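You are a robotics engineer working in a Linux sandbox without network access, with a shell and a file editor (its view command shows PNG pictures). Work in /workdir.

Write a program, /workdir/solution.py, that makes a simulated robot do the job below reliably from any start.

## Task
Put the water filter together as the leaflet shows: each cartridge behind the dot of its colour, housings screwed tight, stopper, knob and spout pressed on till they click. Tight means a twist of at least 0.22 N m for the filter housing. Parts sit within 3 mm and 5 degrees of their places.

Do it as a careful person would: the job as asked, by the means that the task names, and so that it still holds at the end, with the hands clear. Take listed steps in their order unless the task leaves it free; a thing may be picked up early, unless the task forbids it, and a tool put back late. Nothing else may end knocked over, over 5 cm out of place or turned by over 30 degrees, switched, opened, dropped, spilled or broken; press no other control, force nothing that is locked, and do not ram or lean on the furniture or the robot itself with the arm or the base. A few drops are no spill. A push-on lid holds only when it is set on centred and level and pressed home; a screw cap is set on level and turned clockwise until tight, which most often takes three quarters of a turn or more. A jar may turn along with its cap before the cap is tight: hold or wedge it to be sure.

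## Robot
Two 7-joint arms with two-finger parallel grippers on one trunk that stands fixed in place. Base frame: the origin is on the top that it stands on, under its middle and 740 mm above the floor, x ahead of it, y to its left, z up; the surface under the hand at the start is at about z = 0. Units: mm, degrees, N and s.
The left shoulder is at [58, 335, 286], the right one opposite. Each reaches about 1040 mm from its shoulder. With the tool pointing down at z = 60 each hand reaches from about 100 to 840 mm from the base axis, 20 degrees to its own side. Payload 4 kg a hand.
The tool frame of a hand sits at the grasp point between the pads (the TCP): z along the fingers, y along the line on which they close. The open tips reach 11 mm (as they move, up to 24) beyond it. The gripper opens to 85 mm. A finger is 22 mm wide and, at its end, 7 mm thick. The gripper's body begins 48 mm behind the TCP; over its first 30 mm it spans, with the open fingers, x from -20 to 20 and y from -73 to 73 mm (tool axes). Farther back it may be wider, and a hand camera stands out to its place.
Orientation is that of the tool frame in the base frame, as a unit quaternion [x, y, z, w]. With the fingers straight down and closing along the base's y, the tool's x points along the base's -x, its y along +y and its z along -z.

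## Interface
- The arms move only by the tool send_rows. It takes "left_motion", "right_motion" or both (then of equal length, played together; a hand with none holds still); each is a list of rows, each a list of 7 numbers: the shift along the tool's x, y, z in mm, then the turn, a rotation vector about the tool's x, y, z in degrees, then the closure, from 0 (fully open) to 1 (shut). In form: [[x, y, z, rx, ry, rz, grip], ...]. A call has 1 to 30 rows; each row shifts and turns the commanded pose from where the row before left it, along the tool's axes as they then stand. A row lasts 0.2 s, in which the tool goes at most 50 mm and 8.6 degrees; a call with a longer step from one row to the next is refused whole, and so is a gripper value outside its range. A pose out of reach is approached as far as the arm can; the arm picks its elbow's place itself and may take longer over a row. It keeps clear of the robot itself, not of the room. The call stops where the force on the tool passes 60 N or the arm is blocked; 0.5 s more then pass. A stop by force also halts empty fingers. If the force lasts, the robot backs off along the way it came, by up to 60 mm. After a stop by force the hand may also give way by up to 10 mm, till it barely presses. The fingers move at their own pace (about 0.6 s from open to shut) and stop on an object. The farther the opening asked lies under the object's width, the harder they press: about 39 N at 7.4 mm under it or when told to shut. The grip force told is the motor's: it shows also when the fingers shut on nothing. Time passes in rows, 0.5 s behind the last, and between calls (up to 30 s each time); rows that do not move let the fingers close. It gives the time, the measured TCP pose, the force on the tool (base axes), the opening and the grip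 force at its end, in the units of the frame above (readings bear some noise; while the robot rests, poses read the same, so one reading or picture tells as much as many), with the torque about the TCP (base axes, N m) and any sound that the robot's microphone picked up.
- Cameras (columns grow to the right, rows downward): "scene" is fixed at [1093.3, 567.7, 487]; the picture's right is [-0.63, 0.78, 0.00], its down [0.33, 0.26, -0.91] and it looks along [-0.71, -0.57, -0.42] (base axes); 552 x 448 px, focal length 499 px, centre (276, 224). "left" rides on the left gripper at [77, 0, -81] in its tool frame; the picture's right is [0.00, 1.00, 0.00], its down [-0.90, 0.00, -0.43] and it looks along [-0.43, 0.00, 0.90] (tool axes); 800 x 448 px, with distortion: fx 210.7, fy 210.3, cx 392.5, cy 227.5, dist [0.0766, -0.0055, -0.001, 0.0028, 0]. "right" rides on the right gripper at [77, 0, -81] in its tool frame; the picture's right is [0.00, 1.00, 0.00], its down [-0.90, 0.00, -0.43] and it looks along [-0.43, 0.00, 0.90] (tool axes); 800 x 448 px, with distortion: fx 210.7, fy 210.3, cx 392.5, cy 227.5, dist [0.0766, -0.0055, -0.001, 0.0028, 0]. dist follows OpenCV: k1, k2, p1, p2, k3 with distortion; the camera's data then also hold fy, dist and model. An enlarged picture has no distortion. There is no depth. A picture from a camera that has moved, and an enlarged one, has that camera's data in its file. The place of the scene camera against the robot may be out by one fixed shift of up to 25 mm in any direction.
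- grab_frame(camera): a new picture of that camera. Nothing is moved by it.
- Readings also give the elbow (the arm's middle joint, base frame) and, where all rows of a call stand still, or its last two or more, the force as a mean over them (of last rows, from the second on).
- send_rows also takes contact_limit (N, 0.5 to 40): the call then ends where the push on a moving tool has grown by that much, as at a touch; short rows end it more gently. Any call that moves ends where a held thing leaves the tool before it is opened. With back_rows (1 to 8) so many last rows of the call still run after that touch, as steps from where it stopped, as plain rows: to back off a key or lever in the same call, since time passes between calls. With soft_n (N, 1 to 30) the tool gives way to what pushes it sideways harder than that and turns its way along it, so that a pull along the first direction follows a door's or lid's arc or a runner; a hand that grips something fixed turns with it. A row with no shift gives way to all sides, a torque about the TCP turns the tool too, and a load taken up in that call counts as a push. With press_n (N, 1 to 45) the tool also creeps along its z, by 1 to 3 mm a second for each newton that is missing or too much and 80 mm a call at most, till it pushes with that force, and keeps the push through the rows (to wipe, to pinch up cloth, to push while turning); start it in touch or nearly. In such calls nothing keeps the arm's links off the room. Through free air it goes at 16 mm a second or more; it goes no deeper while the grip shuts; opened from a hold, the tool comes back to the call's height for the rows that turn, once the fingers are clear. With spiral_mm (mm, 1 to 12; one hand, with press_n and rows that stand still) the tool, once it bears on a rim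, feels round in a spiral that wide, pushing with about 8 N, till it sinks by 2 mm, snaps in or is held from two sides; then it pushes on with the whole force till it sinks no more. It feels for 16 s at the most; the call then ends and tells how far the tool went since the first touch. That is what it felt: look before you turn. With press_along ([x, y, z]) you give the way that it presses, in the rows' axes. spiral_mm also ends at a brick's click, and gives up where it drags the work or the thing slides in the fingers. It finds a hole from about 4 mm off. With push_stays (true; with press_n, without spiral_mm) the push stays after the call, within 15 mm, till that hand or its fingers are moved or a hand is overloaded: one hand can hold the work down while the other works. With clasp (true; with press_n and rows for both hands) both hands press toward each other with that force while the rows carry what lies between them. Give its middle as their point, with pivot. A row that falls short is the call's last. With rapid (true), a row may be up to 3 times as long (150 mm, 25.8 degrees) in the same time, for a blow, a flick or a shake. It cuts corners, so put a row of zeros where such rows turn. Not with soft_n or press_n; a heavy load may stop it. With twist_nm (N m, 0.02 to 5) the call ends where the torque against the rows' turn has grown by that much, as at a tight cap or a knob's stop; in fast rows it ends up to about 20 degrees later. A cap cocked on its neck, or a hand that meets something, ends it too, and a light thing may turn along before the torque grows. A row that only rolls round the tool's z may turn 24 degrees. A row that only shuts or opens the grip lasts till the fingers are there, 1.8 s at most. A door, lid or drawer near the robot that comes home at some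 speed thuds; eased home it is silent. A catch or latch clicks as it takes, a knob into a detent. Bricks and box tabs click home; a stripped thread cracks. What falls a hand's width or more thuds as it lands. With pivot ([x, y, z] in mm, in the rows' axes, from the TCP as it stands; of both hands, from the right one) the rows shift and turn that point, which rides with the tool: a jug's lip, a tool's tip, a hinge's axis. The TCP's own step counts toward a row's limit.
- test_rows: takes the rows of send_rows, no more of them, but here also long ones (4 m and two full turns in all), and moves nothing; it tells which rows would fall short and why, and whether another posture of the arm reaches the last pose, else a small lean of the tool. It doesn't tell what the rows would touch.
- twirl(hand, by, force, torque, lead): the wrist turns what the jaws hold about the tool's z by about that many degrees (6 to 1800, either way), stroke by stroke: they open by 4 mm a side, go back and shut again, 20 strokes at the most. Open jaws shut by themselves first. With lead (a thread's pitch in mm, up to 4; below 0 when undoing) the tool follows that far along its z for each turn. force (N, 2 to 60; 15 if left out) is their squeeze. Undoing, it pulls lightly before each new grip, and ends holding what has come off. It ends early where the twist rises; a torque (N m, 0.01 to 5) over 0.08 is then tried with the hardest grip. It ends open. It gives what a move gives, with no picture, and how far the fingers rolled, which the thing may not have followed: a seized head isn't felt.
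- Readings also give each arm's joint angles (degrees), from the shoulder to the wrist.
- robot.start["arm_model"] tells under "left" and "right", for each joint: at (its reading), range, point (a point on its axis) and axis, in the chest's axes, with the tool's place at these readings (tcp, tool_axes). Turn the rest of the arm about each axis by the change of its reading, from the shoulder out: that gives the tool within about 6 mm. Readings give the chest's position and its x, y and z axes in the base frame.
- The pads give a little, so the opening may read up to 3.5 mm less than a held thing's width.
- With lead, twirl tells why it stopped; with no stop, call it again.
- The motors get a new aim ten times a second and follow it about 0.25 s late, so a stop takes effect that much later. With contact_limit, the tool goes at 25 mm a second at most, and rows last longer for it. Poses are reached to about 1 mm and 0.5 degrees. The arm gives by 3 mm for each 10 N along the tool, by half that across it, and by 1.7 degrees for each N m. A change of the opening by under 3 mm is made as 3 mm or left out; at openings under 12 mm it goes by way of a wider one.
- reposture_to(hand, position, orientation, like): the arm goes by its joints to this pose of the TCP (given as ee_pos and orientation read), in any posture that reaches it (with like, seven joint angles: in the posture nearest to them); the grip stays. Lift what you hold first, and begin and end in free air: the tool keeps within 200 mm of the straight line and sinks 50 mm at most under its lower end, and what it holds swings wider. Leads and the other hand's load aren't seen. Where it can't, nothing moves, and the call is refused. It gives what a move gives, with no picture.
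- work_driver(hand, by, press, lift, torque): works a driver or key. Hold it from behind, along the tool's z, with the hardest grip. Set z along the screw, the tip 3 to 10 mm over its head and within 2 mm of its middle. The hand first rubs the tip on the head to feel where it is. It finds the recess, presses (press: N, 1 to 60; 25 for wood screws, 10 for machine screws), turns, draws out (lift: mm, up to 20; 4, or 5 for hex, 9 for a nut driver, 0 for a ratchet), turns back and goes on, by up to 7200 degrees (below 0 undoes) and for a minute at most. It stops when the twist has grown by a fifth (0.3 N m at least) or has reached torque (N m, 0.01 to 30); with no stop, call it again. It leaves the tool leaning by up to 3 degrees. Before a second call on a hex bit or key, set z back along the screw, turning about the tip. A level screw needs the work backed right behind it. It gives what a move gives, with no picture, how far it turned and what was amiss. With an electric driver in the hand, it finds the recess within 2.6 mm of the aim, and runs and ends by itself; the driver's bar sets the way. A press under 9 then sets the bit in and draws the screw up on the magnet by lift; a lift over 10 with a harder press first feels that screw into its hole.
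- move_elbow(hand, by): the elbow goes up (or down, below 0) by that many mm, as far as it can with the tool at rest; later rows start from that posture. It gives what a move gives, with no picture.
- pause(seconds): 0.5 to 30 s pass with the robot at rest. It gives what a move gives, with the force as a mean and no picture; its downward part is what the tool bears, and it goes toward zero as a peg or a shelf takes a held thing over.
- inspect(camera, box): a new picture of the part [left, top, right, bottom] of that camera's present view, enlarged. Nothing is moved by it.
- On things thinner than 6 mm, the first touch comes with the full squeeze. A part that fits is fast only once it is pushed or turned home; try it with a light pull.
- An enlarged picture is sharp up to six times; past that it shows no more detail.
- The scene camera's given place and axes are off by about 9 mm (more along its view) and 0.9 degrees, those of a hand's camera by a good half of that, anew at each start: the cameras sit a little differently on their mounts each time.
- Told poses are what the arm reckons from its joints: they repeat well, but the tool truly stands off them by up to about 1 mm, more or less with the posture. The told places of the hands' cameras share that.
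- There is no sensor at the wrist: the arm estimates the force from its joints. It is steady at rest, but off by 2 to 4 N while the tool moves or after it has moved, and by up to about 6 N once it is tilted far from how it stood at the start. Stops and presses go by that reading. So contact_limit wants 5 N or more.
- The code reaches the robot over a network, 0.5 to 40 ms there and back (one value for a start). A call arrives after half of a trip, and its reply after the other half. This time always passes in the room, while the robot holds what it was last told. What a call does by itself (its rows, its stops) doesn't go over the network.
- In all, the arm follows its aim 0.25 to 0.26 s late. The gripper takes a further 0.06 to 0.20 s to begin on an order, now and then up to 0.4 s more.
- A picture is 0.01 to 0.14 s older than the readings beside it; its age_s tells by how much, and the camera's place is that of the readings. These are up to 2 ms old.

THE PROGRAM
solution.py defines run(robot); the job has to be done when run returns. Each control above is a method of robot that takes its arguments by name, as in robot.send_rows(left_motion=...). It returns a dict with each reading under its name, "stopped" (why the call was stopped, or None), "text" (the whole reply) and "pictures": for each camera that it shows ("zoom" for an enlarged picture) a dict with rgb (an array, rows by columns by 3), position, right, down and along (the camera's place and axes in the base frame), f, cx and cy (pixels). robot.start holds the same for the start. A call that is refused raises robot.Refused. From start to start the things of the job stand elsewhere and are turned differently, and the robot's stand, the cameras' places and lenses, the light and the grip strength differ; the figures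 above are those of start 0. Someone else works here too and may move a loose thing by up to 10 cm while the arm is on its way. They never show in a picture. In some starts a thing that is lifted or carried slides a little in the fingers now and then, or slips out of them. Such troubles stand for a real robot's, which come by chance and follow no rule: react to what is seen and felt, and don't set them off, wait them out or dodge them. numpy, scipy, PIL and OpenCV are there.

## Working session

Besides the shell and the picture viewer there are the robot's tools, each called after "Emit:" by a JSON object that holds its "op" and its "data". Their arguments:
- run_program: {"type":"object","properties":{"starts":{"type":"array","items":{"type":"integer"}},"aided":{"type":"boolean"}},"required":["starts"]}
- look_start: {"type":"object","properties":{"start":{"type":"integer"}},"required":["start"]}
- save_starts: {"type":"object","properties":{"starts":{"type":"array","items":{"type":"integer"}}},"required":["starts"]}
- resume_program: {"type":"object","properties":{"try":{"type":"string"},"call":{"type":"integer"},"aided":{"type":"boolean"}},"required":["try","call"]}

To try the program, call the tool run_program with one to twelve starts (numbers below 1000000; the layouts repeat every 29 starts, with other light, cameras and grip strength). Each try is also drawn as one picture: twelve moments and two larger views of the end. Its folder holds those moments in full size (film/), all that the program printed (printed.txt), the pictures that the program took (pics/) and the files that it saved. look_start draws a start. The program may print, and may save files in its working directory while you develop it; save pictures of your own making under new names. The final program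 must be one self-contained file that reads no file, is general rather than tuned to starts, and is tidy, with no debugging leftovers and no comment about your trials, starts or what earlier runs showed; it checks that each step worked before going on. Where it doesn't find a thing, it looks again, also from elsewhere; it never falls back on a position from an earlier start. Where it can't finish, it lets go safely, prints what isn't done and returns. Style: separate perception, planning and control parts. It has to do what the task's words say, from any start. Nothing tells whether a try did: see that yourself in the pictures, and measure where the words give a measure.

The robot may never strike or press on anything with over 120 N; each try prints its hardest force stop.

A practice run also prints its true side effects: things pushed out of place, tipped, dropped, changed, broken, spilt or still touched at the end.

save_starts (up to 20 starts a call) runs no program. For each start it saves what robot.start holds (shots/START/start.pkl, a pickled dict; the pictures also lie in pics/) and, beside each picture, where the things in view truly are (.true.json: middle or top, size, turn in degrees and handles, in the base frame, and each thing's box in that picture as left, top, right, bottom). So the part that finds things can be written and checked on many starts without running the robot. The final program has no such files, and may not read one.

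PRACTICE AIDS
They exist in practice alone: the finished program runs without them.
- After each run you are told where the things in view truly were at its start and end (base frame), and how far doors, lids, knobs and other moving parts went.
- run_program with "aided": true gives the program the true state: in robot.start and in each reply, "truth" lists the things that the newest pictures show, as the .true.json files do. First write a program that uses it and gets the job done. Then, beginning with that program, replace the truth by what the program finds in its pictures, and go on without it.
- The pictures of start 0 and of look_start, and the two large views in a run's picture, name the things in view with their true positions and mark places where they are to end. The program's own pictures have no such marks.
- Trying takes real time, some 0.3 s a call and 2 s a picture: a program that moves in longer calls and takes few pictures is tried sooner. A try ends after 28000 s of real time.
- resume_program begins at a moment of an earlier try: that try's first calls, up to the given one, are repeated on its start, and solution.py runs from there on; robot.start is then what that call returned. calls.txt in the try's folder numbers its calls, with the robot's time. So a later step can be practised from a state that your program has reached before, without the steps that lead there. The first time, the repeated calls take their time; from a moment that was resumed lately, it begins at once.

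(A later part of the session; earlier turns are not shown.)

```bash
cd /workdir && ls && wc -l src/*.py && ls runs | tail -30 && ls bak dev
```

```text
bak
dev
pics
runs
shots
solution.py
src
start0
   164 src/00_head.py
    58 src/10_models.py
    74 src/11_kinds.py
   107 src/12_kin.py
   182 src/20_views.py
   100 src/21_base.py
   155 src/22_fit.py
   247 src/23_scene.py
   161 src/31_world.py
   292 src/32_grips.py
   124 src/40_control.py
   197 src/41_looking.py
   268 src/42_handling.py
   196 src/50_job.py
  2325 total
031_start134
032_start130
033_start130
034_start130
035_start130
036_start130
037_start131
038_start135
038_start136
038_start137
038_start139
038_start140
039_start141
039_start142
039_start143
039_start144
040_start145
040_start147
040_start149
040_start152
041_start153
041_start154
041_start155
041_start156
042_start155
043_start157
043_start158
043_start159
043_start160
043_start161
bak:
src_01
src_02
src_03
src_04
src_05
src_06

dev:
_sol.py
b.sh
cal6.npy
carry.py
dbg.py
e1.py
e2.py
e40.py
e41.py
e42.py
ed.py
ex.sh
ex_common.py
ex_tail.py
exlib.py
geo.py
layouts.py
layouts.txt
lg.sh
lib.py
log.py
m.png
m2.png
mb.sh
mm.sh
mock.py
mont.py
o
p1.py
p2.py
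p_slip.py
p_slip2.py
p_slip3.py
plates.pkl
plot.py
plot2.py
pr.sh
qs.py
rings.py
showfit.py
slides.py
sum.py
t1.py
t10.py
t11.py
t12.py
t13.py
t14.py
t15.py
t16.py
t17.py
t18.py
t19.py
t2.py
t20.py
t21.py
t22.py
t23.py
t24.py
t25.py
t26.py
t27.py
t3.py
t30.py
t31.py
t32.py
t33.py
t34.py
t35.py
t36.py
t37.py
t38.py
t39.py
t4.py
t40.py
t5.py
t6.py
t7.py
t8.py
t9.py
v.sh
```

```bash
cd /workdir && cat src/00_head.py src/10_models.py src/11_kinds.py
```

```text
"""Assembles the water filter: knob and stopper, rings, cartridges, housings, spout.

The file has four parts: geometry helpers, perception, planning and control;
the job at the end strings them together. Units are mm, degrees and N.
"""
import heapq
import math
from collections import Counter
from dataclasses import dataclass, field, replace
from functools import cached_property
from itertools import chain, permutations, product

import cv2
import numpy as np
from scipy.ndimage import gaussian_filter1d, maximum_filter
from scipy.optimize import least_squares
from scipy.sparse.csgraph import dijkstra
from scipy.spatial.transform import Rotation

# ======================================================================
# Geometry helpers
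# ======================================================================

EX, EY, EZ = np.eye(3)
HANDS = ("left", "right")


def other_hand(hand):
    return HANDS[1 - HANDS.index(hand)]


def unit(v):
    v = np.asarray(v, float)
    return v / np.maximum(np.linalg.norm(v, axis=-1, keepdims=True), 1e-9)


def turn(axis, degrees):
    """Rotation matrix about an axis."""
    return Rotation.from_rotvec(unit(axis) * degrees, degrees=True).as_matrix()


def rotvec(matrix):
    return Rotation.from_matrix(matrix).as_rotvec(degrees=True)


def from_rotvec(vector):
    return Rotation.from_rotvec(vector, degrees=True).as_matrix()


def heading(v):
    return np.degrees(np.arctan2(v[1], v[0]))


def angle_between(a, b):
    return np.degrees(np.arccos(np.clip(unit(a) @ unit(b), -1, 1)))


def align(a, b):
    """Smallest rotation that takes direction a to direction b."""
    axis = np.cross(a, b)
    if np.linalg.norm(axis) < 1e-9:
        axis = np.cross(a, EX if abs(unit(a)[0]) < 0.9 else EY)
    return turn(axis, angle_between(a, b))


@dataclass
class Pose:
    p: np.ndarray
    R: np.ndarray = field(default_factory=lambda: np.eye(3))

    def __post_init__(self):
        self.p = np.asarray(self.p, float)

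    def __matmul__(self, other):
        return Pose(self.p + self.R @ other.p, self.R @ other.R)

    def inv(self):
        return Pose(-self.R.T @ self.p, self.R.T)

    def apply(self, points):
        return np.asarray(points, float) @ self.R.T + self.p

    def local(self, points):
        return (np.asarray(points, float) - self.p) @ self.R

    def shifted(self, by):
        return Pose(self.p + by, self.R)

    def turned(self, rotation, about):
        """The pose after a rotation about a point, both given in the outer frame."""
        return Pose(about + rotation @ (self.p - about), rotation @ self.R)

    def raised(self, by):
        return self.shifted(EZ * by)

    def backed(self, by):
        """The pose drawn back along its own z."""
        return self.shifted(-self.z * by)

    def toward(self, other, share):
        return Pose(self.p + share * (other.p - self.p),
                    self.R @ from_rotvec(share * rotvec(self.R.T @ other.R)))

    def gap(self, other):
        """Distance and angle to another pose."""
        return np.linalg.norm(other.p - self.p), np.linalg.norm(rotvec(self.R.T @ other.R))

    @property
    def z(self):
        return self.R[:, 2]


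def tool_down(yaw, pitch=0.0, roll=0.0):
    """Tool orientation, fingers down; pitch leans it about the closing line, roll across it."""
    return turn(EZ, yaw) @ np.diag([-1.0, 1.0, -1.0]) @ turn(EX, roll) @ turn(EY, pitch)


def flat_pose(x, y, yaw, z=0.0):
    return Pose([x, y, z], turn(EZ, yaw))


def circle(radius, count):
    angles = np.arange(count) * 2 * np.pi / count
    return radius * np.c_[np.cos(angles), np.sin(angles), np.zeros(count)]


@dataclass
class Solid:
    """A box, or a cylinder along its own z that may be bored through, given by half sizes."""
    pose: Pose
    half: tuple
    round: bool = False
    bore: float = -np.inf

    def placed(self, pose):
        return replace(self, pose=pose @ self.pose)

    def distance(self, points):
        local = np.abs(self.pose.local(points))
        x, y, z = local[..., 0], local[..., 1], local[..., 2]
        if self.round:
            radius = np.hypot(x, y)
            gaps = np.maximum(radius - self.half[0], self.bore - radius), z - self.half[2]
        else:
            gaps = x - self.half[0], y - self.half[1], z - self.half[2]
        return np.sqrt(sum(np.maximum(gap, 0) ** 2 for gap in gaps)) + np.minimum(np.maximum.reduce(gaps), 0)


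def rod(a, b, radius, bore=-np.inf):
    a, b = np.asarray(a, float), np.asarray(b, float)
    return Solid(Pose((a + b) / 2, align(EZ, b - a)), (radius, radius, np.linalg.norm(b - a) / 2), True, bore)


def clearance(solids, centres, radii, enough=60.0):
    """Least distance of each set of spheres from the solids, told up to `enough`."""
    least = np.full(centres.shape[:-2], enough)
    flat = centres.reshape(-1, 3)
    middles = np.array([solid.pose.p for solid in solids]).reshape(-1, 3)
    away = np.linalg.norm(middles - middles.clip(flat.min(0), flat.max(0)), axis=1) - np.max(radii)
    for solid, gap in zip(solids, away):
        if gap < math.hypot(*solid.half) + enough:
            least = np.minimum(least, (solid.distance(centres) - radii).min(-1))
    return least


# ======================================================================
# Shapes of the kit and of the gripper
# ======================================================================

# The filter's base, in its own frame: origin on the table under its middle,
# x toward the spout's end, y toward the wall.
DECK = 30.0
BASE_HALF = np.array([165.0, 65.0])
BOSSES = np.array([[-115.0, 15.0], [-25.0, 15.0], [65.0, 15.0]])
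DOTS = BOSSES - [0.0, 58.0]
DRAIN_HOLE = np.array([-70.0, -43.0])
SPOUT_HOLE = np.array([135.0, 28.0])
TAP_STEM = np.array([135.0, -36.0])
MARKS = [(dot, 10.2) for dot in DOTS] + [(DRAIN_HOLE, 9.2), (SPOUT_HOLE, 9.2)]
BOSS_RADIUS, BOSS_TOP, SPIGOT_TOP, STEM_TOP = 21.5, 44.0, 60.0, 41.0
BACK_WALL, SIDE_WALL = 385.0, -630.0

FULL_OPENING = 85.0


def room_solids(base):
    """Table, walls, the robot's mast and the filter's base."""
    solids = [Solid(Pose([0, 0, -500]), (3000, 3000, 500)),
              Solid(base @ Pose([0, BACK_WALL + 500, 0]), (3000, 500, 3000)),
              Solid(base @ Pose([SIDE_WALL - 500, 0, 0]), (500, 3000, 3000)),
              rod([0, 0, 0], [0, 0, 70], 49), Solid(Pose([-22, 0, 80]), (105, 30, 20)),
              rod([0, 0, 90], [-240, 0, 1090], 26),
              Solid(base.raised(DECK / 2), (*BASE_HALF, DECK / 2)),
              Solid(base.raised(3), (BASE_HALF[0] + 24, 12, 3)),
              rod(base.apply([*TAP_STEM, DECK]), base.apply([*TAP_STEM, STEM_TOP]), 3.5)]
    for boss in BOSSES:
        foot = base.apply([*boss, DECK])
        solids += [rod(foot, base.apply([*boss, BOSS_TOP]), BOSS_RADIUS),
                   rod(foot, base.apply([*boss, SPIGOT_TOP]), 5)]
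    return solids


def fingertip(opening):
    """How far the fingertips reach beyond the TCP at an opening."""
    return np.sqrt(57.1 ** 2 - (opening / 2 - 4.9) ** 2) - 32.0


def hand_spheres(opening):
    """The gripper with its camera as rows of x, y, z, radius in the tool frame."""
    tip, y = fingertip(opening), opening / 2
    knuckle = np.array([0, 59, -63 - 24 * opening / FULL_OPENING])
    elbow = np.array([0, y + 21, tip - 52])
    finger = [[x, y + 3.6, tip - z, 3.6] for x in (-7.5, 0, 7.5) for z in (3.6, 10)]
    finger += [[x, y + 3.6, tip - z, 3.6] for x in (-7.5, 7.5) for z in (17, 24, 31)]
    finger += [[x, y + 9, tip - z, radius] for x in (-3.5, 3.5) for z, radius in ((10, 4), (17, 4.5), (26, 6))]
    finger += [[x, y + 12, tip - 40, 11] for x in (-4, 4)]
    finger += [[*elbow, 13], [*(elbow + knuckle) / 2, 13], [*knuckle, 14], [0, 18, -69, 21]]
    body = [[0, 0, -100, 39], [0, 0, -135, 41], [82, 0, -90, 23], [55, 0, -118, 17],
            [52, 22, -162, 28], [52, -22, -162, 28], [0, 0, -175, 48]]
    finger = np.array(finger, float)
    return np.vstack([finger, finger * [1, -1, 1, 1], body])


@dataclass(eq=False)
class Kind:
    """Shape and colour of a thing in its own frame: origin under its middle, z up as it is mounted."""
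    name: str
    colour: str
    solids: list
    rims: list = ()         # circles about z that show as edges: (z, radius)
    reversible: bool = False
    round: bool = True

    @cached_property
    def skin(self):
        """Points all over a thing made of cylinders."""
        def rims(solid):
            outer = circle(solid.half[0], 4 + int(solid.half[0] / 3.5))
            return np.vstack([outer, circle(solid.bore, 30)]) if solid.bore > 0 else outer

        return np.vstack([solid.pose.apply(rims(solid) + EZ * z) for solid in self.solids
                          for z in np.linspace(-1, 1, 2 + int(solid.half[2] / 12)) * solid.half[2]])

    @cached_property
    def middle(self):
        return np.average([solid.pose.p for solid in self.solids], 0, [np.prod(solid.half) for solid in self.solids])

    @cached_property
    def hull(self):
        """Points on the thing that span it."""
        square = np.array([[1, 1, 0], [1, -1, 0], [-1, -1, 0], [-1, 1, 0]])
        return np.vstack([solid.pose.apply(((circle(1, 12) if solid.round else square) + EZ * end) * solid.half)
                          for solid in self.solids for end in (-1, 1)])


def stack(*discs):
    """Cylinders about z from (radius, bottom, top)."""
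    return [rod(EZ * bottom, EZ * top, radius) for radius, bottom, top in discs]


ARCH_RADIUS, ARCH_HEIGHT = 22.2, 97.8


def spout_arch():
    bends = np.radians(np.arange(0, 181, 36))
    arch = ARCH_RADIUS * np.c_[1 - np.cos(bends), 0 * bends, np.sin(bends)] + ARCH_HEIGHT * EZ
    line = [[0, 0, 38], *arch, [2 * ARCH_RADIUS, 0, 85]]
    return [rod(a, b, 4.6) for a, b in zip(line, line[1:])]


KNOB = Kind("knob", "grey", stack((14.5, 0, 19), (12.8, 19, 21)), [(0, 14.5), (18.7, 14.3), (21, 12.1), (0, 3.6)])
STOPPER = Kind("stopper", "red", stack((3, 0, 3), (4.5, 3, 11), (8.9, 11, 27.6), (7.6, 27.6, 29)),
               [(0, 2.8), (11, 8.9), (27.6, 8.6), (29, 7.2)])
RING = Kind("ring", "red", [rod([0, 0, 0], [0, 0, 4], 28.1, 22.3)],
            [(z, radius) for z in (0.7, 3.3) for radius in (28.0, 22.4)], True)
CARTRIDGES = {colour: Kind(colour + " cartridge", colour, stack((17.8, 0, 88)),
                           [(0, 17.9), (88, 17.9), (0, 7.5), (88, 7.5), (0.6, 5.3), (87.4, 5.3)], True)
              for colour in ("white", "black", "orange")}
HOUSING = Kind("housing", "blue", stack((28.6, 0, 17), (26.3, 17, 107), (16.4, 107, 123.5)),
               [(0, 28.6), (16.6, 28.6), (0, 22.6), (102, 26.6), (106.2, 26.4), (107.8, 25), (123.8, 15.3)])
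SPOUT = Kind("spout", "any", stack((3.8, 0, 11), (16, 11, 16.5), (10.6, 16.5, 38)) + spout_arch(),
             [(11, 16), (16.5, 16), (37, 10.5)], round=False)
BLOCK = Kind("block", "wood", [Solid(Pose([0, 0, 11]), (60, 35, 11))], round=False)
BOARD = Kind("board", "wood", [Solid(Pose([0, 0, 4]), (115, 40, 4))]
             + [Solid(Pose([0, y, 12.5]), (105, 2.5, 4.5)) for y in (-12, 12)], round=False)
LEAFLET = Kind("leaflet", "white", [Solid(Pose([0, 0, 0], turn(EX, -27)) @ Pose([0, 1, 148.5]), (210, 1, 148.5))],
               round=False)
KIT = [LEAFLET, BLOCK, BOARD, *[HOUSING] * 3, *CARTRIDGES.values(), *[RING] * 3, STOPPER, SPOUT, KNOB]

# What holds a part at the start, and at which height.
HOLDERS = {RING: (BOARD, 17.0), STOPPER: (BLOCK, 11.0), SPOUT: (BLOCK, 11.0)}

# Heights of a part's foot on the base: where it may first touch, where it is let go or fastened from, where it ends.
LEVELS = {KNOB: (41.0, 31.0, 30.0), STOPPER: (30.0, 20.0, 19.0), SPOUT: (30.0, 20.0, 19.0), RING: (46.0, 44.0, 30.0),
          HOUSING: (132.0, 40.0, 34.0), **{kind: (60.0, 44.0, 44.0) for kind in CARTRIDGES.values()}}
```

```bash
cd /workdir && cat src/23_scene.py
```

```text
# ======================================================================
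# Perception: the things on the table
# ======================================================================

# Areas are given by their low and high corner in the base's frame.
TABLE_AREA = np.array([[-600, -360], [600, 240]])
LEAFLET_AREA = np.array([[-100, 40], [200, 260]])
BASE_AREA = np.array([[-179, -59], [179, 59]])

SURE, LIKELY, POSSIBLE = 0.5, 0.33, 0.15    # how well a thing matches in wide pictures
GOOD, PRESENT = 0.48, 0.28                  # and in close ones


@dataclass(eq=False)
class Thing:
    """One thing of the kit; its pose is None while it is not known."""
    kind: Kind
    pose: Pose = None
    quality: float = 0.0
    mounted: bool = False
    examined: bool = False      # whether close pictures have ruled out other ways it might lie
    origin: np.ndarray = None   # where its middle was when it was first gripped

    @property
    def solids(self):
        return [solid.placed(self.pose) for solid in self.kind.solids]

    @property
    def middle(self):
        return self.pose.apply(self.kind.middle)

    def overlaps(self, solids):
        """Whether the thing's core lies in one of the solids."""
        core = filling(self.kind) if self.kind is RING else np.vstack([filling(self.kind), self.kind.middle])
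        return (clearance(solids, self.pose.apply(core)[:, None], 0.0) < -1).mean() > 0.2


def resting(kind, R, level=0.0):
    """Pose of a thing turned by R that rests on a level, its middle over the origin."""
    return Pose([*-(R @ kind.middle)[:2], level - (kind.hull @ R[2]).min()], R)


def standing(kind, level=0.0):
    yaws = {LEAFLET: range(-18, 19, 3), BLOCK: range(0, 180, 6), BOARD: range(0, 180, 4), SPOUT: range(0, 360, 15)}
    return [resting(kind, turn(EZ, yaw), level) for yaw in yaws.get(kind, [0])]


def fallen(kind, level=0.0):
    """The ways in which a thing may lie."""
    if kind is RING:
        return []
    if kind is SPOUT:
        return [resting(kind, turn(EZ, yaw) @ turn(EY, 90 + slope) @ turn(EZ, side * roll), level)
                for yaw in range(0, 360, 12) for slope, roll in ((6, 90), (8, 116), (-6, 90)) for side in (1, -1)]
    slope = {HOUSING: 1.2, STOPPER: 0.0}.get(kind, 0.0)
    rests = [resting(kind, turn(EZ, yaw) @ turn(EY, 90 + slope), level)
             for yaw in range(0, 180 if kind.reversible else 360, 15)]
    return rests + [resting(kind, turn(EX, 180), level)] * (not kind.reversible)


def leaning(kind, level):
    """The ways in which a thing may lean on another."""
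    tilts = (20, 35, 50, 70) if kind is RING else (30, 55, 72) + (108, 125, 150) * (not kind.reversible)
    return [resting(kind, turn(EZ, yaw) @ turn(EY, tilt) @ turn(EZ, roll), level)
            for yaw in range(0, 360, 15) for tilt in tilts for roll in ((0,) if kind.round else (90, -90))]


def level_under(point, solids):
    """The height of the first solid that lies under a point."""
    heights = np.arange(point[2], -2, -0.5)
    plumb = point * [1, 1, 0] + heights[:, None] * EZ
    return heights[(clearance(solids, plumb[:, None], 0.0) < 0).argmax()] if len(heights) else 0.0


def leans(pose):
    return 0.2 < abs(pose.z[2]) <= 0.998


def freedom(kind, pose, sideways):
    """Spread and axes for `fit` of a thing that rests on something, known to `sideways` mm."""
    if abs(pose.z[2]) > 0.998 or kind is LEAFLET:
        return [sideways, sideways, 0.7, 0.3, 0.3, 0 if kind.round else 1.5 * sideways], np.eye(3)
    level, spin = unit(np.cross(EZ, pose.z)), 0 if kind.round else 3
    spread = [1, 1, 1, 2.5, spin, 2.5] if leans(pose) else [1, 1, 0.6, 1, spin, 1.5]
    return sideways * np.array(spread), np.c_[level, pose.z, np.cross(level, pose.z)]


def meet(area, other):
    return bool((other[0] < area[1]).all() and (area[0] < other[1]).all())


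def best_views(views, point):
    """The few views that show a point largest and most from above."""
    return sorted(views, key=lambda view: view.pixel_size(point) / unit(view.pose.p - point)[2] ** 2
                  + 99 * (not view.sees(point[None])[0]))[:4]


def rate(kind, views, pose, solids):
    """The thing that fits wide views best near a pose."""
    views = best_views(views, pose.apply(kind.middle))
    pose, quality = fit(kind, views, pose, *freedom(kind, pose, 3.0), solids, coarse=4.0)
    return Thing(kind, pose, quality * colour_share(kind, views, pose))


def identify(rivals, views, solids):
    """The thing that fits close views best near any of some rival matches, or lying flat in the place of the first."""
    kind, first = rivals[0].kind, rivals[0]

    def refit(pose):
        match = Thing(kind, *fit_closely(kind, views, pose, *freedom(kind, pose, 3.0), solids))
        match.quality = 0 if match.overlaps(solids) else match.quality - 0.04 * leans(pose)
        if kind is STOPPER:     # the rings and the drain's washer have outlines much like its own
            match.quality *= ramp(colour_share(kind, views, match.pose, (0, 0.75)), 0.6, 0.9)
        return match

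    poses = [rival.pose for rival in rivals[:4]]
    if kind in (KNOB, STOPPER):
        spot = Pose([*first.middle[:2], level_under(first.middle, solids)])
        rests = [rate(kind, views, spot @ rest, solids) for rest in standing(kind) + fallen(kind)]
        poses += [rest.pose for rest in sorted(rests, key=lambda rest: -rest.quality)[:4]]
    poses += [first.pose.turned(turn(EX, 4), first.middle)] * bool(abs(first.pose.z[2]) > 0.998)
    return max(map(refit, poses), key=lambda match: match.quality)


def distinct(things, solids):
    """The things, best first, without those that take up the room of a solid or of a better one."""
    kept = []
    for thing in sorted(things, key=lambda thing: -thing.quality):
        if not thing.overlaps(solids + [solid for other in kept for solid in other.solids]):
            kept.append(thing)
    return kept


class Scene:
    """What is known of the table: the base's pose, the things about it and the pictures they were found in."""

    def __init__(self, base):
        self.base, self.things, self.views = base, [Thing(kind) for kind in KIT], []

    def of_kind(self, kind):
        return [thing for thing in self.things if thing.kind is kind]

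    def solids(self, without=None):
        return room_solids(self.base) + self.thing_solids(without)

    def thing_solids(self, without=None):
        return [solid for thing in self.things if thing.pose and thing is not without for solid in thing.solids]

    def around(self, point, reach):
        return self.base.local(point)[:2] + np.array([[-reach], [reach]])

    def haunts(self, kind, area):
        """Where and how a kind of thing may rest in an area, likeliest first, as (area, rests)."""
        if kind not in LEVELS:
            yield LEAFLET_AREA if kind is LEAFLET else area, standing(kind)
            return
        holder, level = HOLDERS.get(kind, (None, 0.0))
        for thing in self.of_kind(holder):
            if thing.pose and meet(area, self.around(thing.middle, 119)):
                yield self.around(thing.middle, 119), standing(kind, level)
        yield area, standing(kind)
        yield area, fallen(kind)
        if meet(area, BASE_AREA):
            yield BASE_AREA, standing(kind, LEVELS[kind][1]) + standing(kind, DECK) + fallen(kind, DECK)
        for thing in self.of_kind(BOARD) + self.of_kind(BLOCK):
            if thing.pose and meet(area, self.around(thing.middle, 119)):
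                top = thing.kind.hull[:, 2].max()
                yield self.around(thing.middle, 119), standing(kind, top) + fallen(kind, top)

    def matches(self, kind, views, area, rests, count):
        """The best few matches of a kind of thing in an area, where no known thing is."""
        solids, known = self.solids(), [thing.middle for thing in self.of_kind(kind) if thing.pose]
        found = [Thing(kind, pose) for _, pose in (search(kind, views, self.base, area, rests, 40) if rests else [])]
        found = [match for match in found if not match.overlaps(solids)
                 and all(np.linalg.norm((match.middle - middle) * [1, 1, 0.5]) > 18 for middle in known)]
        return [rate(kind, views, match.pose, solids) for match in found[:count]]

    def find(self, things, views, area, least=LIKELY):
        """Searches an area for those of some like things that are missing; tells whether all are found."""
        kind, missing, solids, found = things[0].kind, [thing for thing in things if not thing.pose], self.solids(), []
        for haunt in self.haunts(kind, area):
            if sum(match.quality > SURE for match in found) >= len(missing):
                break
            found = distinct(found + self.matches(kind, views, *haunt, 3 + 2 * len(missing)), solids)
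        for thing, match in zip(missing, found):
            if match.quality > least:
                thing.pose, thing.quality = match.pose, match.quality
        return all(thing.pose for thing in missing)

    def merit(self, thing, match):
        """How good a match for a lost part is, less what the survey showed there while the part was elsewhere."""
        origins = [other.origin for other in self.of_kind(thing.kind) if other.origin is not None]
        if thing.origin is None or np.linalg.norm(origins - match.middle, axis=1).min() < 30:
            return match.quality
        return match.quality - 0.5 * rate(thing.kind, self.views, match.pose, room_solids(self.base)).quality

    def guesses(self, thing, views, area):
        """The places in an area where a lost part may be, likeliest first, each as a list of rival matches."""
        kind, solids, places = thing.kind, self.solids(), []
        haunts = [*self.haunts(kind, area), (area, leaning(kind, 3))]
        haunts += [(BASE_AREA, leaning(kind, DECK))] * meet(area, BASE_AREA)
        found = [match for haunt in haunts for match in self.matches(kind, views, *haunt, 4)]
        for match in sorted(found, key=lambda match: -match.quality):
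            if match.quality > POSSIBLE and not match.overlaps(solids):
                rivals = next((place for place in places if np.linalg.norm(place[0].middle - match.middle) < 45), None)
                if rivals:
                    rivals.append(match)
                else:
                    places.append([match])
        return sorted(places, key=lambda place: -self.merit(thing, place[0]))

    def survey(self, views):
        """Searches the table for whatever is missing; the spout, which is slow to match, first by its block."""
        self.views = views
        for kind in dict.fromkeys(KIT):
            things, block = self.of_kind(kind), self.of_kind(BLOCK)[0]
            if not (kind is SPOUT and block.pose and self.find(things, views, self.around(block.middle, 119))):
                self.find(things, views, TABLE_AREA)
        for view in views:
            view.maps.clear()

    def in_sight(self, view, thing):
        """Whether a view would show most of a thing, large enough to tell it."""
        points = thing.pose.apply(outline(thing.kind, thing.pose, view.pose.p, 60)[0])
        shown = view.sees(points) & unhidden(points, view.pose.p, self.thing_solids(thing))
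        return shown.mean() > 0.75 and view.pixel_size(thing.middle) < 1.9

    def review(self, views, without=None):
        """Follows loose things that the views show to have moved; tells whether any has."""
        moved = False
        for thing in self.things:
            if thing is without or thing.mounted or not thing.pose or thing.kind is LEAFLET:
                continue
            showing = [view for view in views if self.in_sight(view, thing)]
            if showing and rate(thing.kind, showing, thing.pose, self.solids(thing)).quality < 0.4 * LIKELY:
                before, thing.pose = thing.pose, None
                self.find([thing], views, self.around(before.p, 119), SURE)
                thing.pose = thing.pose or before
                moved |= thing.pose.gap(before)[0] > 5
        return moved

    def is_bare(self, point, radius):
        """Whether the survey saw the table about a point, and the blue hose does not run there."""
        patch = point + np.vstack([circle(radius * share, 24) for share in (0.3, 0.65, 1.0)])
        blue = [sample(view.colour("blue"), view.project(patch)).mean() for view in self.views if view.sees(patch).all()]
        return bool(blue) and min(blue) < 0.03
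```

```bash
cd /workdir && cat src/20_views.py src/21_base.py src/22_fit.py
```

```text
# ======================================================================
# Perception: pictures
# ======================================================================

def ramp(values, low, high):
    return np.clip((values - low) / (high - low), 0, 1)


def sample(image, pixels):
    """Interpolated values of a picture at pixels; 0 outside."""
    flat = pixels.reshape(-1, 2)
    padded = np.zeros((-(-len(flat) // 1024), 1024, 2), np.float32)
    padded.reshape(-1, 2)[:len(flat)] = flat
    values = cv2.remap(image, padded, None, cv2.INTER_LINEAR).reshape(-1, *image.shape[2:])
    return values[:len(flat)].reshape(*pixels.shape[:-1], *image.shape[2:])


def colour_match(rgb, colour):
    """How well each pixel of a picture fits a colour's name, from 0 to 1."""
    hue, saturation, value = np.moveaxis(cv2.cvtColor(rgb, cv2.COLOR_RGB2HSV), -1, 0)

    def near(centre, width):
        return ramp(np.abs((hue - centre + 180) % 360 - 180), width + 8, width) * ramp(value, 15, 30)

    plain = ramp(saturation * value / (value + 30), 0.3, 0.18)
    return {"blue": lambda: near(214, 16) * ramp(saturation, 0.12, 0.25),
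            "red": lambda: near(2, 9) * ramp(saturation, 0.2, 0.35),
            "orange": lambda: near(24, 9) * ramp(saturation, 0.5, 0.68),
            "wood": lambda: near(31, 10) * ramp(saturation, 0.2, 0.35),
            "white": lambda: plain * ramp(value, 100, 150),
            "black": lambda: plain * ramp(value, 90, 50),
            "grey": lambda: plain * ramp(value, 200, 160),
            "any": lambda: np.ones_like(value)}[colour]()


@dataclass(eq=False)
class View:
    """A picture with the pose and lens of its camera; `free` is 0 where the fingers cover it."""
    rgb: np.ndarray
    pose: Pose
    focal: np.ndarray
    centre: np.ndarray
    dist: np.ndarray = None
    free: np.ndarray = None
    maps: dict = field(default_factory=dict, init=False)

    @property
    def size(self):
        return np.array(self.rgb.shape[1::-1])

    def project(self, points, pose=None):
        """Pixels of points; those behind the camera or far off its axis land far outside."""
        local = (pose or self.pose).local(points)
        depth = np.maximum(local[..., 2], 1e-6)
        x, y = local[..., 0] / depth, local[..., 1] / depth
        if self.dist is not None:
            k1, k2, p1, p2, k3 = self.dist
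            x, y = x.clip(-9, 9), y.clip(-9, 9)
            r2 = np.minimum(x * x + y * y, 6.0)
            k = 1 + r2 * (k1 + r2 * (k2 + r2 * k3))
            x, y = (x * k + 2 * p1 * x * y + p2 * (r2 + 2 * x * x),
                    y * k + 2 * p2 * x * y + p1 * (r2 + 2 * y * y))
        return (np.stack([x, y], -1) * self.focal + self.centre).clip(-9999, 9999)

    def sees(self, points):
        return sample(self.free, self.project(points)) > 0.99

    def pixel_size(self, point):
        """Millimetres per pixel at a point."""
        return max(self.pose.local(point)[2], 20.0) / self.focal[0]

    def plan(self, frame, half, step, image):
        """A picture of this view as seen from straight above a frame's x-y plane; y grows with the rows."""
        x, y = (np.arange(-h, h + step / 2, step) for h in half)
        grid = np.stack([*np.meshgrid(x, y), np.zeros((len(y), len(x)))], -1)
        return cv2.remap(image, self.project(frame.apply(grid)).astype(np.float32), None, cv2.INTER_LINEAR)

    def overhead(self, frame, half=(720, 520), step=2.0):
        """The view as if the camera looked straight down on a frame's x-y plane."""
        if "overhead" not in self.maps:
            eye = frame.local(self.pose.p)
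            rgb, free = (self.plan(frame, half, step, image)[::-1].copy() for image in (self.rgb, self.free))
            centre = (np.array(half) + eye[:2] * [1, -1]) / step
            rows, columns = np.indices(free.shape)
            steep = np.hypot(columns - centre[0], rows - centre[1]) < 1.9 * eye[2] / step
            free = cv2.erode(((free > 0.99) & steep).astype(np.float32), np.ones((5, 5)), borderValue=0)
            self.maps["overhead"] = View(rgb, Pose(self.pose.p, frame.R * [1, -1, -1]),
                                         np.full(2, eye[2] / step), centre, free=free)
        return self.maps["overhead"]

    def reduced(self, times):
        """The view at half its size, that many times over."""
        if times <= 0:
            return self
        if "half" not in self.maps:
            rgb, free = (cv2.resize(image[:image.shape[0] // 2 * 2, :image.shape[1] // 2 * 2], None, fx=0.5, fy=0.5,
                                    interpolation=cv2.INTER_AREA) for image in (self.rgb, self.free))
            self.maps["half"] = replace(self, rgb=rgb, free=free, focal=self.focal / 2, centre=self.centre / 2 - 0.25)
        return self.maps["half"].reduced(times - 1)

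    def colour(self, name):
        if self.maps.get("colour's name") != name:
            self.maps["colour"] = colour_match(cv2.GaussianBlur(self.rgb, (0, 0), 0.7), name) * self.free
            self.maps["colour's name"] = name
        return self.maps["colour"]

    def edges(self, blur):
        """Edges of any contrast as unit vectors at twice their normal's angle, and `free`, as three layers."""
        if blur not in self.maps:
            image = cv2.GaussianBlur(np.sqrt(self.rgb + 8), (0, 0), 0.7)
            gx, gy = (cv2.Scharr(image, -1, *order) / 32 for order in ((1, 0), (0, 1)))
            xx, yy, xy = (gx * gx).sum(2), (gy * gy).sum(2), (gx * gy).sum(2)
            floor = np.clip(6 * np.median((xx + yy)[self.free > 0]), 0.006, 0.06) if self.free.any() else 1.0
            scale = self.free / (cv2.GaussianBlur(xx + yy, (0, 0), 2) + floor)
            layers = cv2.GaussianBlur(np.dstack([xx - yy, 2 * xy]) * scale[..., None], (0, 0), blur)
            layers *= 0.5 * np.hypot(blur, 0.9)
            layers /= np.maximum(np.linalg.norm(layers, axis=2, keepdims=True) / 1.2, 1)
            self.maps[blur] = np.dstack([layers, self.free]).astype(np.float32)
        return self.maps[blur]


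@dataclass(eq=False)
class Shot:
    """A picture from a hand's camera with that arm's readings, all as the robot tells them."""
    picture: dict
    hand: str
    tool: Pose
    joints: np.ndarray
    opening: float

    @cached_property
    def camera(self):
        axes = np.c_[self.picture["right"], self.picture["down"], self.picture["along"]]
        return Pose(self.picture["position"], Rotation.from_matrix(axes).as_matrix())


def finger_mask(view, tool, opening):
    """A picture that is 0 where the gripper covers a view."""
    tip, y = fingertip(opening), opening / 2
    limbs = [[(x, b, z) for x in (-12, 12) for b, z in
              ((y - 0.5, tip + 1), (y + 9, tip + 1), (y - 0.5, tip - 40), (y + 17, tip - 30))],
             [(x, b, z) for x in (-20, 20) for b, z in
              ((y - 1, tip - 38), (y + 17, tip - 28), (y + 36, tip - 48), (76, -60), (8, -65))],
             [(x, b, z) for x in (-22, 22) for b in (-35, 35) for z in (-46, -62)]]
    mask = np.pad(np.ones(view.size[::-1] - 4, np.uint8), 2)
    for limb, side in product(limbs, (1, -1)):
        pixels = view.project(tool.apply(np.array(limb) * [1, side, 1]))
        cv2.fillConvexPoly(mask, cv2.convexHull(pixels.astype(np.int32)), 0)
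    return mask.astype(np.float32)


# Usual size of the errors in a camera's place (mm), its axes and its arm's joint readings (degrees).
USUAL_ERRORS = np.array([5, 5, 8] + [0.7] * 3 + [0.09] * 7)


@dataclass
class Calibration:
    """How an arm and its camera differ from what the robot tells of them."""
    arm: Arm
    errors: np.ndarray = field(default_factory=lambda: 0 * USUAL_ERRORS)
    gains: np.ndarray = field(default_factory=lambda: np.ones(3))

    @property
    def offset(self):
        return Pose(self.errors[:3], from_rotvec(self.errors[3:6]))

    def correction(self, joints):
        """What takes the told poses of the hand in a posture to the true ones."""
        true, told = map(Pose, *self.arm.forward(np.array([joints + self.errors[6:], joints]))[2:])
        return true @ told.inv()

    def camera(self, shot):
        return self.correction(shot.joints) @ shot.camera @ self.offset

    def view(self, shot):
        picture = shot.picture
        view = View((picture["rgb"] * self.gains).astype(np.float32), self.camera(shot),
                    np.array([picture["f"], picture.get("fy", picture["f"])]),
                    np.array([picture["cx"], picture["cy"]]), picture.get("dist"))
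        view.free = finger_mask(view, self.correction(shot.joints) @ shot.tool, shot.opening)
        return view

# ======================================================================
# Perception: the filter's base and the cameras' true places
# ======================================================================

def base_template(step):
    """The base from above in grey: white deck, dark surround, bosses and marks."""
    x, y = np.meshgrid(np.arange(-184, 184.1, step), np.arange(-84, 84.1, step))
    image = np.where((abs(x) < BASE_HALF[0]) & (abs(y) < BASE_HALF[1]), 220.0, 70.0)
    for (cx, cy), radius in [(boss, 23) for boss in BOSSES] + MARKS:
        image[np.hypot(x - cx, y - cy) < radius] = 120 if radius != MARKS[0][1] else 140
    return cv2.GaussianBlur(image.astype(np.float32), (0, 0), 0.7)


def match_base(view, around, reach, yaws, step):
    """Best match of the base near a pose, as (score, pose)."""
    template, grey = base_template(step), view.rgb.min(2)
    half = np.array([184, 84]) + reach
    best = (-1.0, None)
    for yaw in yaws:
        frame = around @ flat_pose(0, 0, yaw)
        scores = cv2.matchTemplate(view.plan(frame.raised(DECK), half, step, grey), template,
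                                   cv2.TM_CCOEFF_NORMED)
        _, score, _, place = cv2.minMaxLoc(scores)
        if score > best[0]:
            best = (score, frame @ flat_pose(*(np.array(place) * step - reach), 0))
    return best


def find_base(views):
    """Rough pose of the base from wide views, or None."""
    score, pose = max((match_base(view, flat_pose(420, 0, 0), 320, range(0, 360, 5), 4) for view in views),
                      key=lambda match: match[0])
    return pose if score > 0.7 else None


def measure_mark(view, centre, radius):
    """Pixel of the middle of a round mark on the deck, or None."""
    spokes, grey = circle(1, 60), view.rgb[..., 1:].sum(2)
    for reach in (4.5, 2.5, 1.5):
        radii = radius + np.arange(-reach, reach, 0.1)
        points = centre + spokes[:, None] * radii[:, None]
        if not view.sees(points).all():
            return None
        rise = gaussian_filter1d(sample(grey, view.project(points)), 3, axis=1, order=1, mode="nearest")
        rim = spokes[:, :2] * radii[rise.argmax(1), None]
        fit = least_squares(lambda c: np.linalg.norm(rim - c[:2], axis=1) - c[2], [0, 0, radius],
                            loss="cauchy", f_scale=0.25)
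        centre = centre + [*fit.x[:2], 0]
    if np.median(abs(fit.fun)) > 0.25 or abs(fit.x[2] - radius) > 0.8:
        return None
    return view.project(centre)


def sight_marks(view, base, search):
    """The base's round marks that a view shows, as rows of their place on the base and their pixel."""
    score, seen = match_base(view, base, 30, np.arange(-4, 4.1, 1), 2) if search else (1, base)
    marks = [(np.array([*mark, DECK + 0.3]), radius) for mark, radius in MARKS if score > 0.55]
    found = [(mark, measure_mark(view, seen.apply(mark), radius)) for mark, radius in marks]
    return np.array([[*mark, *pixel] for mark, pixel in found if pixel is not None]).reshape(-1, 5)


def adjust(shots, base, calibrations, search):
    """Pose of the base and calibrations that fit its marks in the shots, and how many marks each hand has seen."""
    views = [calibrations[shot.hand].view(shot) for shot in shots]
    sightings = [sight_marks(view, base, search) for view in views]

    def unpack(x):
        return flat_pose(*x[:4]), {hand: replace(calibrations[hand], errors=errors)
                                   for hand, errors in zip(HANDS, x[4:].reshape(2, -1))}

    def misfit(x):
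        pose, guesses = unpack(x)
        gaps = [(view.project(pose.apply(marks[:, :3]), guesses[shot.hand].camera(shot)) - marks[:, 3:]).ravel()
                * view.pixel_size(base.p) for shot, view, marks in zip(shots, views, sightings)]
        return np.r_[np.arcsinh(np.concatenate(gaps) / 0.25), x[3] / 0.15, x[4:] / np.tile(USUAL_ERRORS, 2)]

    start = np.r_[base.p[:2], heading(base.R[:, 0]), 0, *(calibrations[hand].errors for hand in HANDS)]
    solved = least_squares(misfit, start, x_scale=np.r_[5, 5, 1, 0.2, USUAL_ERRORS, USUAL_ERRORS], max_nfev=40)
    seen = {hand: sum(len(marks) for shot, marks in zip(shots, sightings) if shot.hand == hand) for hand in HANDS}
    return *unpack(solved.x), seen


def colours_at(views, points):
    """The colours that the views show at points, as rows."""
    return np.vstack([sample(view.rgb, view.project(points))[view.sees(points)] for view in views])


def white_balance(views, base):
    """Colour gains that make the deck neutral."""
    deck = np.array([[x, y, DECK] for x in range(-150, 151, 10) for y in (-59, -22, 52, 58)])
    colours = colours_at(views, base.apply(deck)) + 1
    return 1 / np.median(colours / colours.mean(1, keepdims=True), 0)


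def read_dots(views, base):
    """The colour of the dot before each boss."""
    tones = np.array([np.median(colours_at(views, base.apply(circle(4, 8) + [*dot, DECK])), 0) for dot in DOTS])
    paints = {"white": [1, 1, 1], "black": [0.15, 0.15, 0.15], "orange": [1, 0.55, 0.15]}
    return min(permutations(paints), key=lambda names: np.abs(tones / tones.max() - [paints[n] for n in names]).sum())

# ======================================================================
# Perception: finding things by their outlines
# ======================================================================

def unhidden(points, eye, solids):
    """Which points can be seen from the eye past the solids."""
    ahead = points[:, None] + unit(eye - points)[:, None] * np.array(
        [0.7, 1.5, 3, 5, 8, 12, 17, 24, 33, 45, 60, 80, 105, 135, 170])[:, None]
    return clearance(solids, ahead, 0.0, enough=0.0) > -0.9


def outline(kind, pose, eye, count):
    """About `count` points and tangents, in the thing's own frame, of the edges seen from the eye."""
    eye, lines = pose.local(eye), []
    for solid in kind.solids:
        if solid.round:
            toward = solid.pose.local(eye) * [1, 1, 0]
            share = solid.half[0] / max(np.linalg.norm(toward), 1e-6)
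            if share < 1 and solid.half[2] > 2.5:
                for side in (1, -1):
                    foot = solid.half[0] * (share * unit(toward)
                                            + side * np.sqrt(1 - share ** 2) * np.cross(EZ, unit(toward)))
                    lines.append(solid.pose.apply([foot - EZ * solid.half[2], foot + EZ * solid.half[2]]))
        else:
            lines += [solid.pose.apply(np.roll([[-1, a, b], [1, a, b]], axis, 1) * solid.half)
                      for axis in range(3) for a in (-1, 1) for b in (-1, 1)]
    length = sum(np.linalg.norm(b - a) for a, b in lines) + sum(2 * np.pi * radius for _, radius in kind.rims)
    spacing, points, tangents = 0.7 * length / count, [], []
    for a, b in lines:
        n = int(round(np.linalg.norm(b - a) / spacing))
        points.append(a + (np.arange(n)[:, None] + 0.5) / max(n, 1) * (b - a))
        tangents.append(np.tile(unit(b - a), (n, 1)))
    for z, radius in kind.rims:
        spokes = circle(1, max(6, int(2 * np.pi * radius / spacing)))
        points.append(radius * spokes + EZ * z)
        tangents.append(np.cross(EZ, spokes))
    points, tangents = np.vstack(points), np.vstack(tangents)
    slant = np.linalg.norm(np.cross(tangents, unit(eye - points)), axis=1)
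    keep = unhidden(points, eye, kind.solids) & (slant > 0.25)
    return points[keep], tangents[keep]


def edge_codes(view, pose, points, tangents):
    """What View.edges holds where an edge runs along each tangent."""
    along = unit(view.project(pose.apply(points + tangents)) - view.project(pose.apply(points)))
    return np.c_[along[:, 1] ** 2 - along[:, 0] ** 2, -2 * along[:, 0] * along[:, 1]].astype(np.float32)


def filling(kind):
    """Points within a thing, where a picture shows its colour."""
    if kind is RING:
        return circle(25.2, 12) + EZ * 2
    hull = kind.hull
    return kind.middle + 0.72 * (hull[::max(1, len(hull) // 12) | 1] - kind.middle)


def scan(kind, overheads, pose, frame, shifts):
    """Scores of a thing shifted over a grid along the frame's x and y."""
    def gather(view, image, points):
        pixels, scale = view.project(points), view.focal[0] / view.pose.local(points)[:, 2:].clip(30)
        columns = np.rint(pixels[:, :1] + scale * shifts).astype(int).clip(0, view.size[0] - 1)
        rows = np.rint(pixels[:, 1:] - scale * shifts).astype(int).clip(0, view.size[1] - 1)
        return image.reshape(-1, *image.shape[2:]).take(columns[:, :, None] + view.size[0] * rows[:, None], 0)

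    inner = pose.apply(filling(kind))
    shown = [gather(view, view.free, inner).mean(0) for view in overheads]
    best = np.argsort([-seen.mean() * unit(view.pose.p - pose.p)[2] for view, seen in zip(overheads, shown)])[:4]
    views = [overheads[i] for i in best if shown[i].max() > 0.5]
    colour = sum(gather(view, view.colour(kind.colour), inner).mean(0) for view in views)
    colour = colour / (sum(shown[i] for i in best) + 0.1)
    if colour.max() < 0.3:
        return 0 * colour
    total, seen = 0, 0.4
    for view in views:
        points, tangents = outline(kind, pose, view.pose.p, 70)
        found = gather(view, view.edges(1.2), pose.apply(points))
        total = total + np.einsum("nxyc,nc->xy", found[..., :2], edge_codes(view, pose, points, tangents)) / len(points)
        seen = seen + found[..., 2].mean(0)
    return total / seen * colour


def search(kind, views, frame, area, rests, count):
    """Likely poses of a thing, best first, among the rests moved about an area (low and high corner) of the frame."""
    step, reach = (12.0, 120.0) if kind is LEAFLET else (3.0, 60.0)
    shifts, found = np.arange(-reach, reach + 1, step / (2 if kind is LEAFLET else 1)), []
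    overheads = [view.overhead(frame) for view in views]
    low, high = np.array(area, float)
    tiles = [low[i] + (np.arange(n) + 0.5) * (high - low)[i] / n
             for i, n in enumerate(np.ceil((high - low) / (2 * reach)).astype(int))]
    for x in tiles[0]:
        for y in tiles[1]:
            poses = [frame @ Pose([x, y, 0]) @ rest for rest in rests]
            scores = np.array([scan(kind, overheads, pose, frame, shifts) for pose in poses])
            best = scores.max(0)
            for i, j in np.argwhere((best == maximum_filter(best, 7)) & (best > 0.1)):
                found.append((best[i, j], poses[scores[:, i, j].argmax()].shifted(frame.R @ [shifts[i], shifts[j], 0])))
    return sorted(found, key=lambda match: -match[0])[:count]


def fit(kind, views, prior, spread, axes, hiders, coarse, fine=0.0):
    """Pose that lays a thing's outline on the edges in the views, and the share of it that lies on one.

    `spread` tells by how many mm and degrees, along and about the given axes, the thing may be off
    `prior`. The search draws poses at random and narrows in on the best, in ever finer pictures.
    """
    chance, middle = np.random.default_rng(0), prior.apply(kind.middle)
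    spread, mean, scatter = np.array(spread, float), np.zeros(6), np.eye(6)

    def poses(draws):
        moves = (draws * spread).reshape(-1, 2, 3) @ axes.T
        turns = from_rotvec(moves[:, 1])
        return middle + moves[:, 0] + turns @ (prior.p - middle), turns @ prior.R

    def prepare(pose, size, blur):
        prepared = []
        for view in views:
            view = view.reduced(int(round(np.log2(max(size, 1e-3) / view.pixel_size(middle)))))
            points, tangents = outline(kind, pose, view.pose.p, 160)
            keep = unhidden(pose.apply(points), view.pose.p, hiders) & view.sees(pose.apply(points))
            if keep.sum() > 12:
                prepared.append((view, view.edges(blur), points[keep], edge_codes(view, pose, points, tangents)[keep]))
        return prepared

    def match(prepared, p, R):
        return np.hstack([(sample(edges, view.project(p[:, None] + points @ R.transpose(0, 2, 1)))[..., :2]
                           * codes).sum(-1) for view, edges, points, codes in prepared])

    pose = prior
    for size, blur in [(coarse, 1.2), (coarse / 2, 1.2), (max(fine, coarse / 4), 0.8)] + [(fine, 0.8)] * (fine > 0):
        prepared = prepare(pose, size, blur)
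        if not prepared:
            return prior, 0.0
        for _ in range(5):
            draws = chance.multivariate_normal(mean, scatter, 300)
            scores = match(prepared, *poses(draws)).mean(1) - 0.02 * np.log1p(draws ** 2).sum(1)
            elite = draws[np.argsort(-scores)[:30]]
            scatter = 0.3 * scatter + 0.7 * (elite - mean).T @ (elite - mean) / len(elite)
            mean = elite.mean(0)
        pose = Pose(*(value[0] for value in poses(mean[None])))
    return pose, float(ramp(match(prepared, pose.p[None], pose.R[None]), 0.1, 0.6).mean())


def fit_closely(kind, views, prior, spread, axes, hiders=()):
    """Like `fit`, for close views: the better of a wide search and of one that stays by the nearest edges."""
    return max((fit(kind, views, prior, spread, axes, hiders, coarse, 0.25) for coarse in (0.9, 2.2)),
               key=lambda result: result[1])


def colour_share(kind, views, pose, depths=(0,)):
    """How much of a thing shows its colour, at points that lie some shares of the way in toward its middle."""
    inner = pose.apply(np.vstack([filling(kind) * (1 - depth) + kind.middle * depth for depth in depths]))
    shown = sum(view.sees(inner).sum() for view in views)
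    return sum(sample(view.colour(kind.colour), view.project(inner)).sum() for view in views) / (shown + 1e-3)
```

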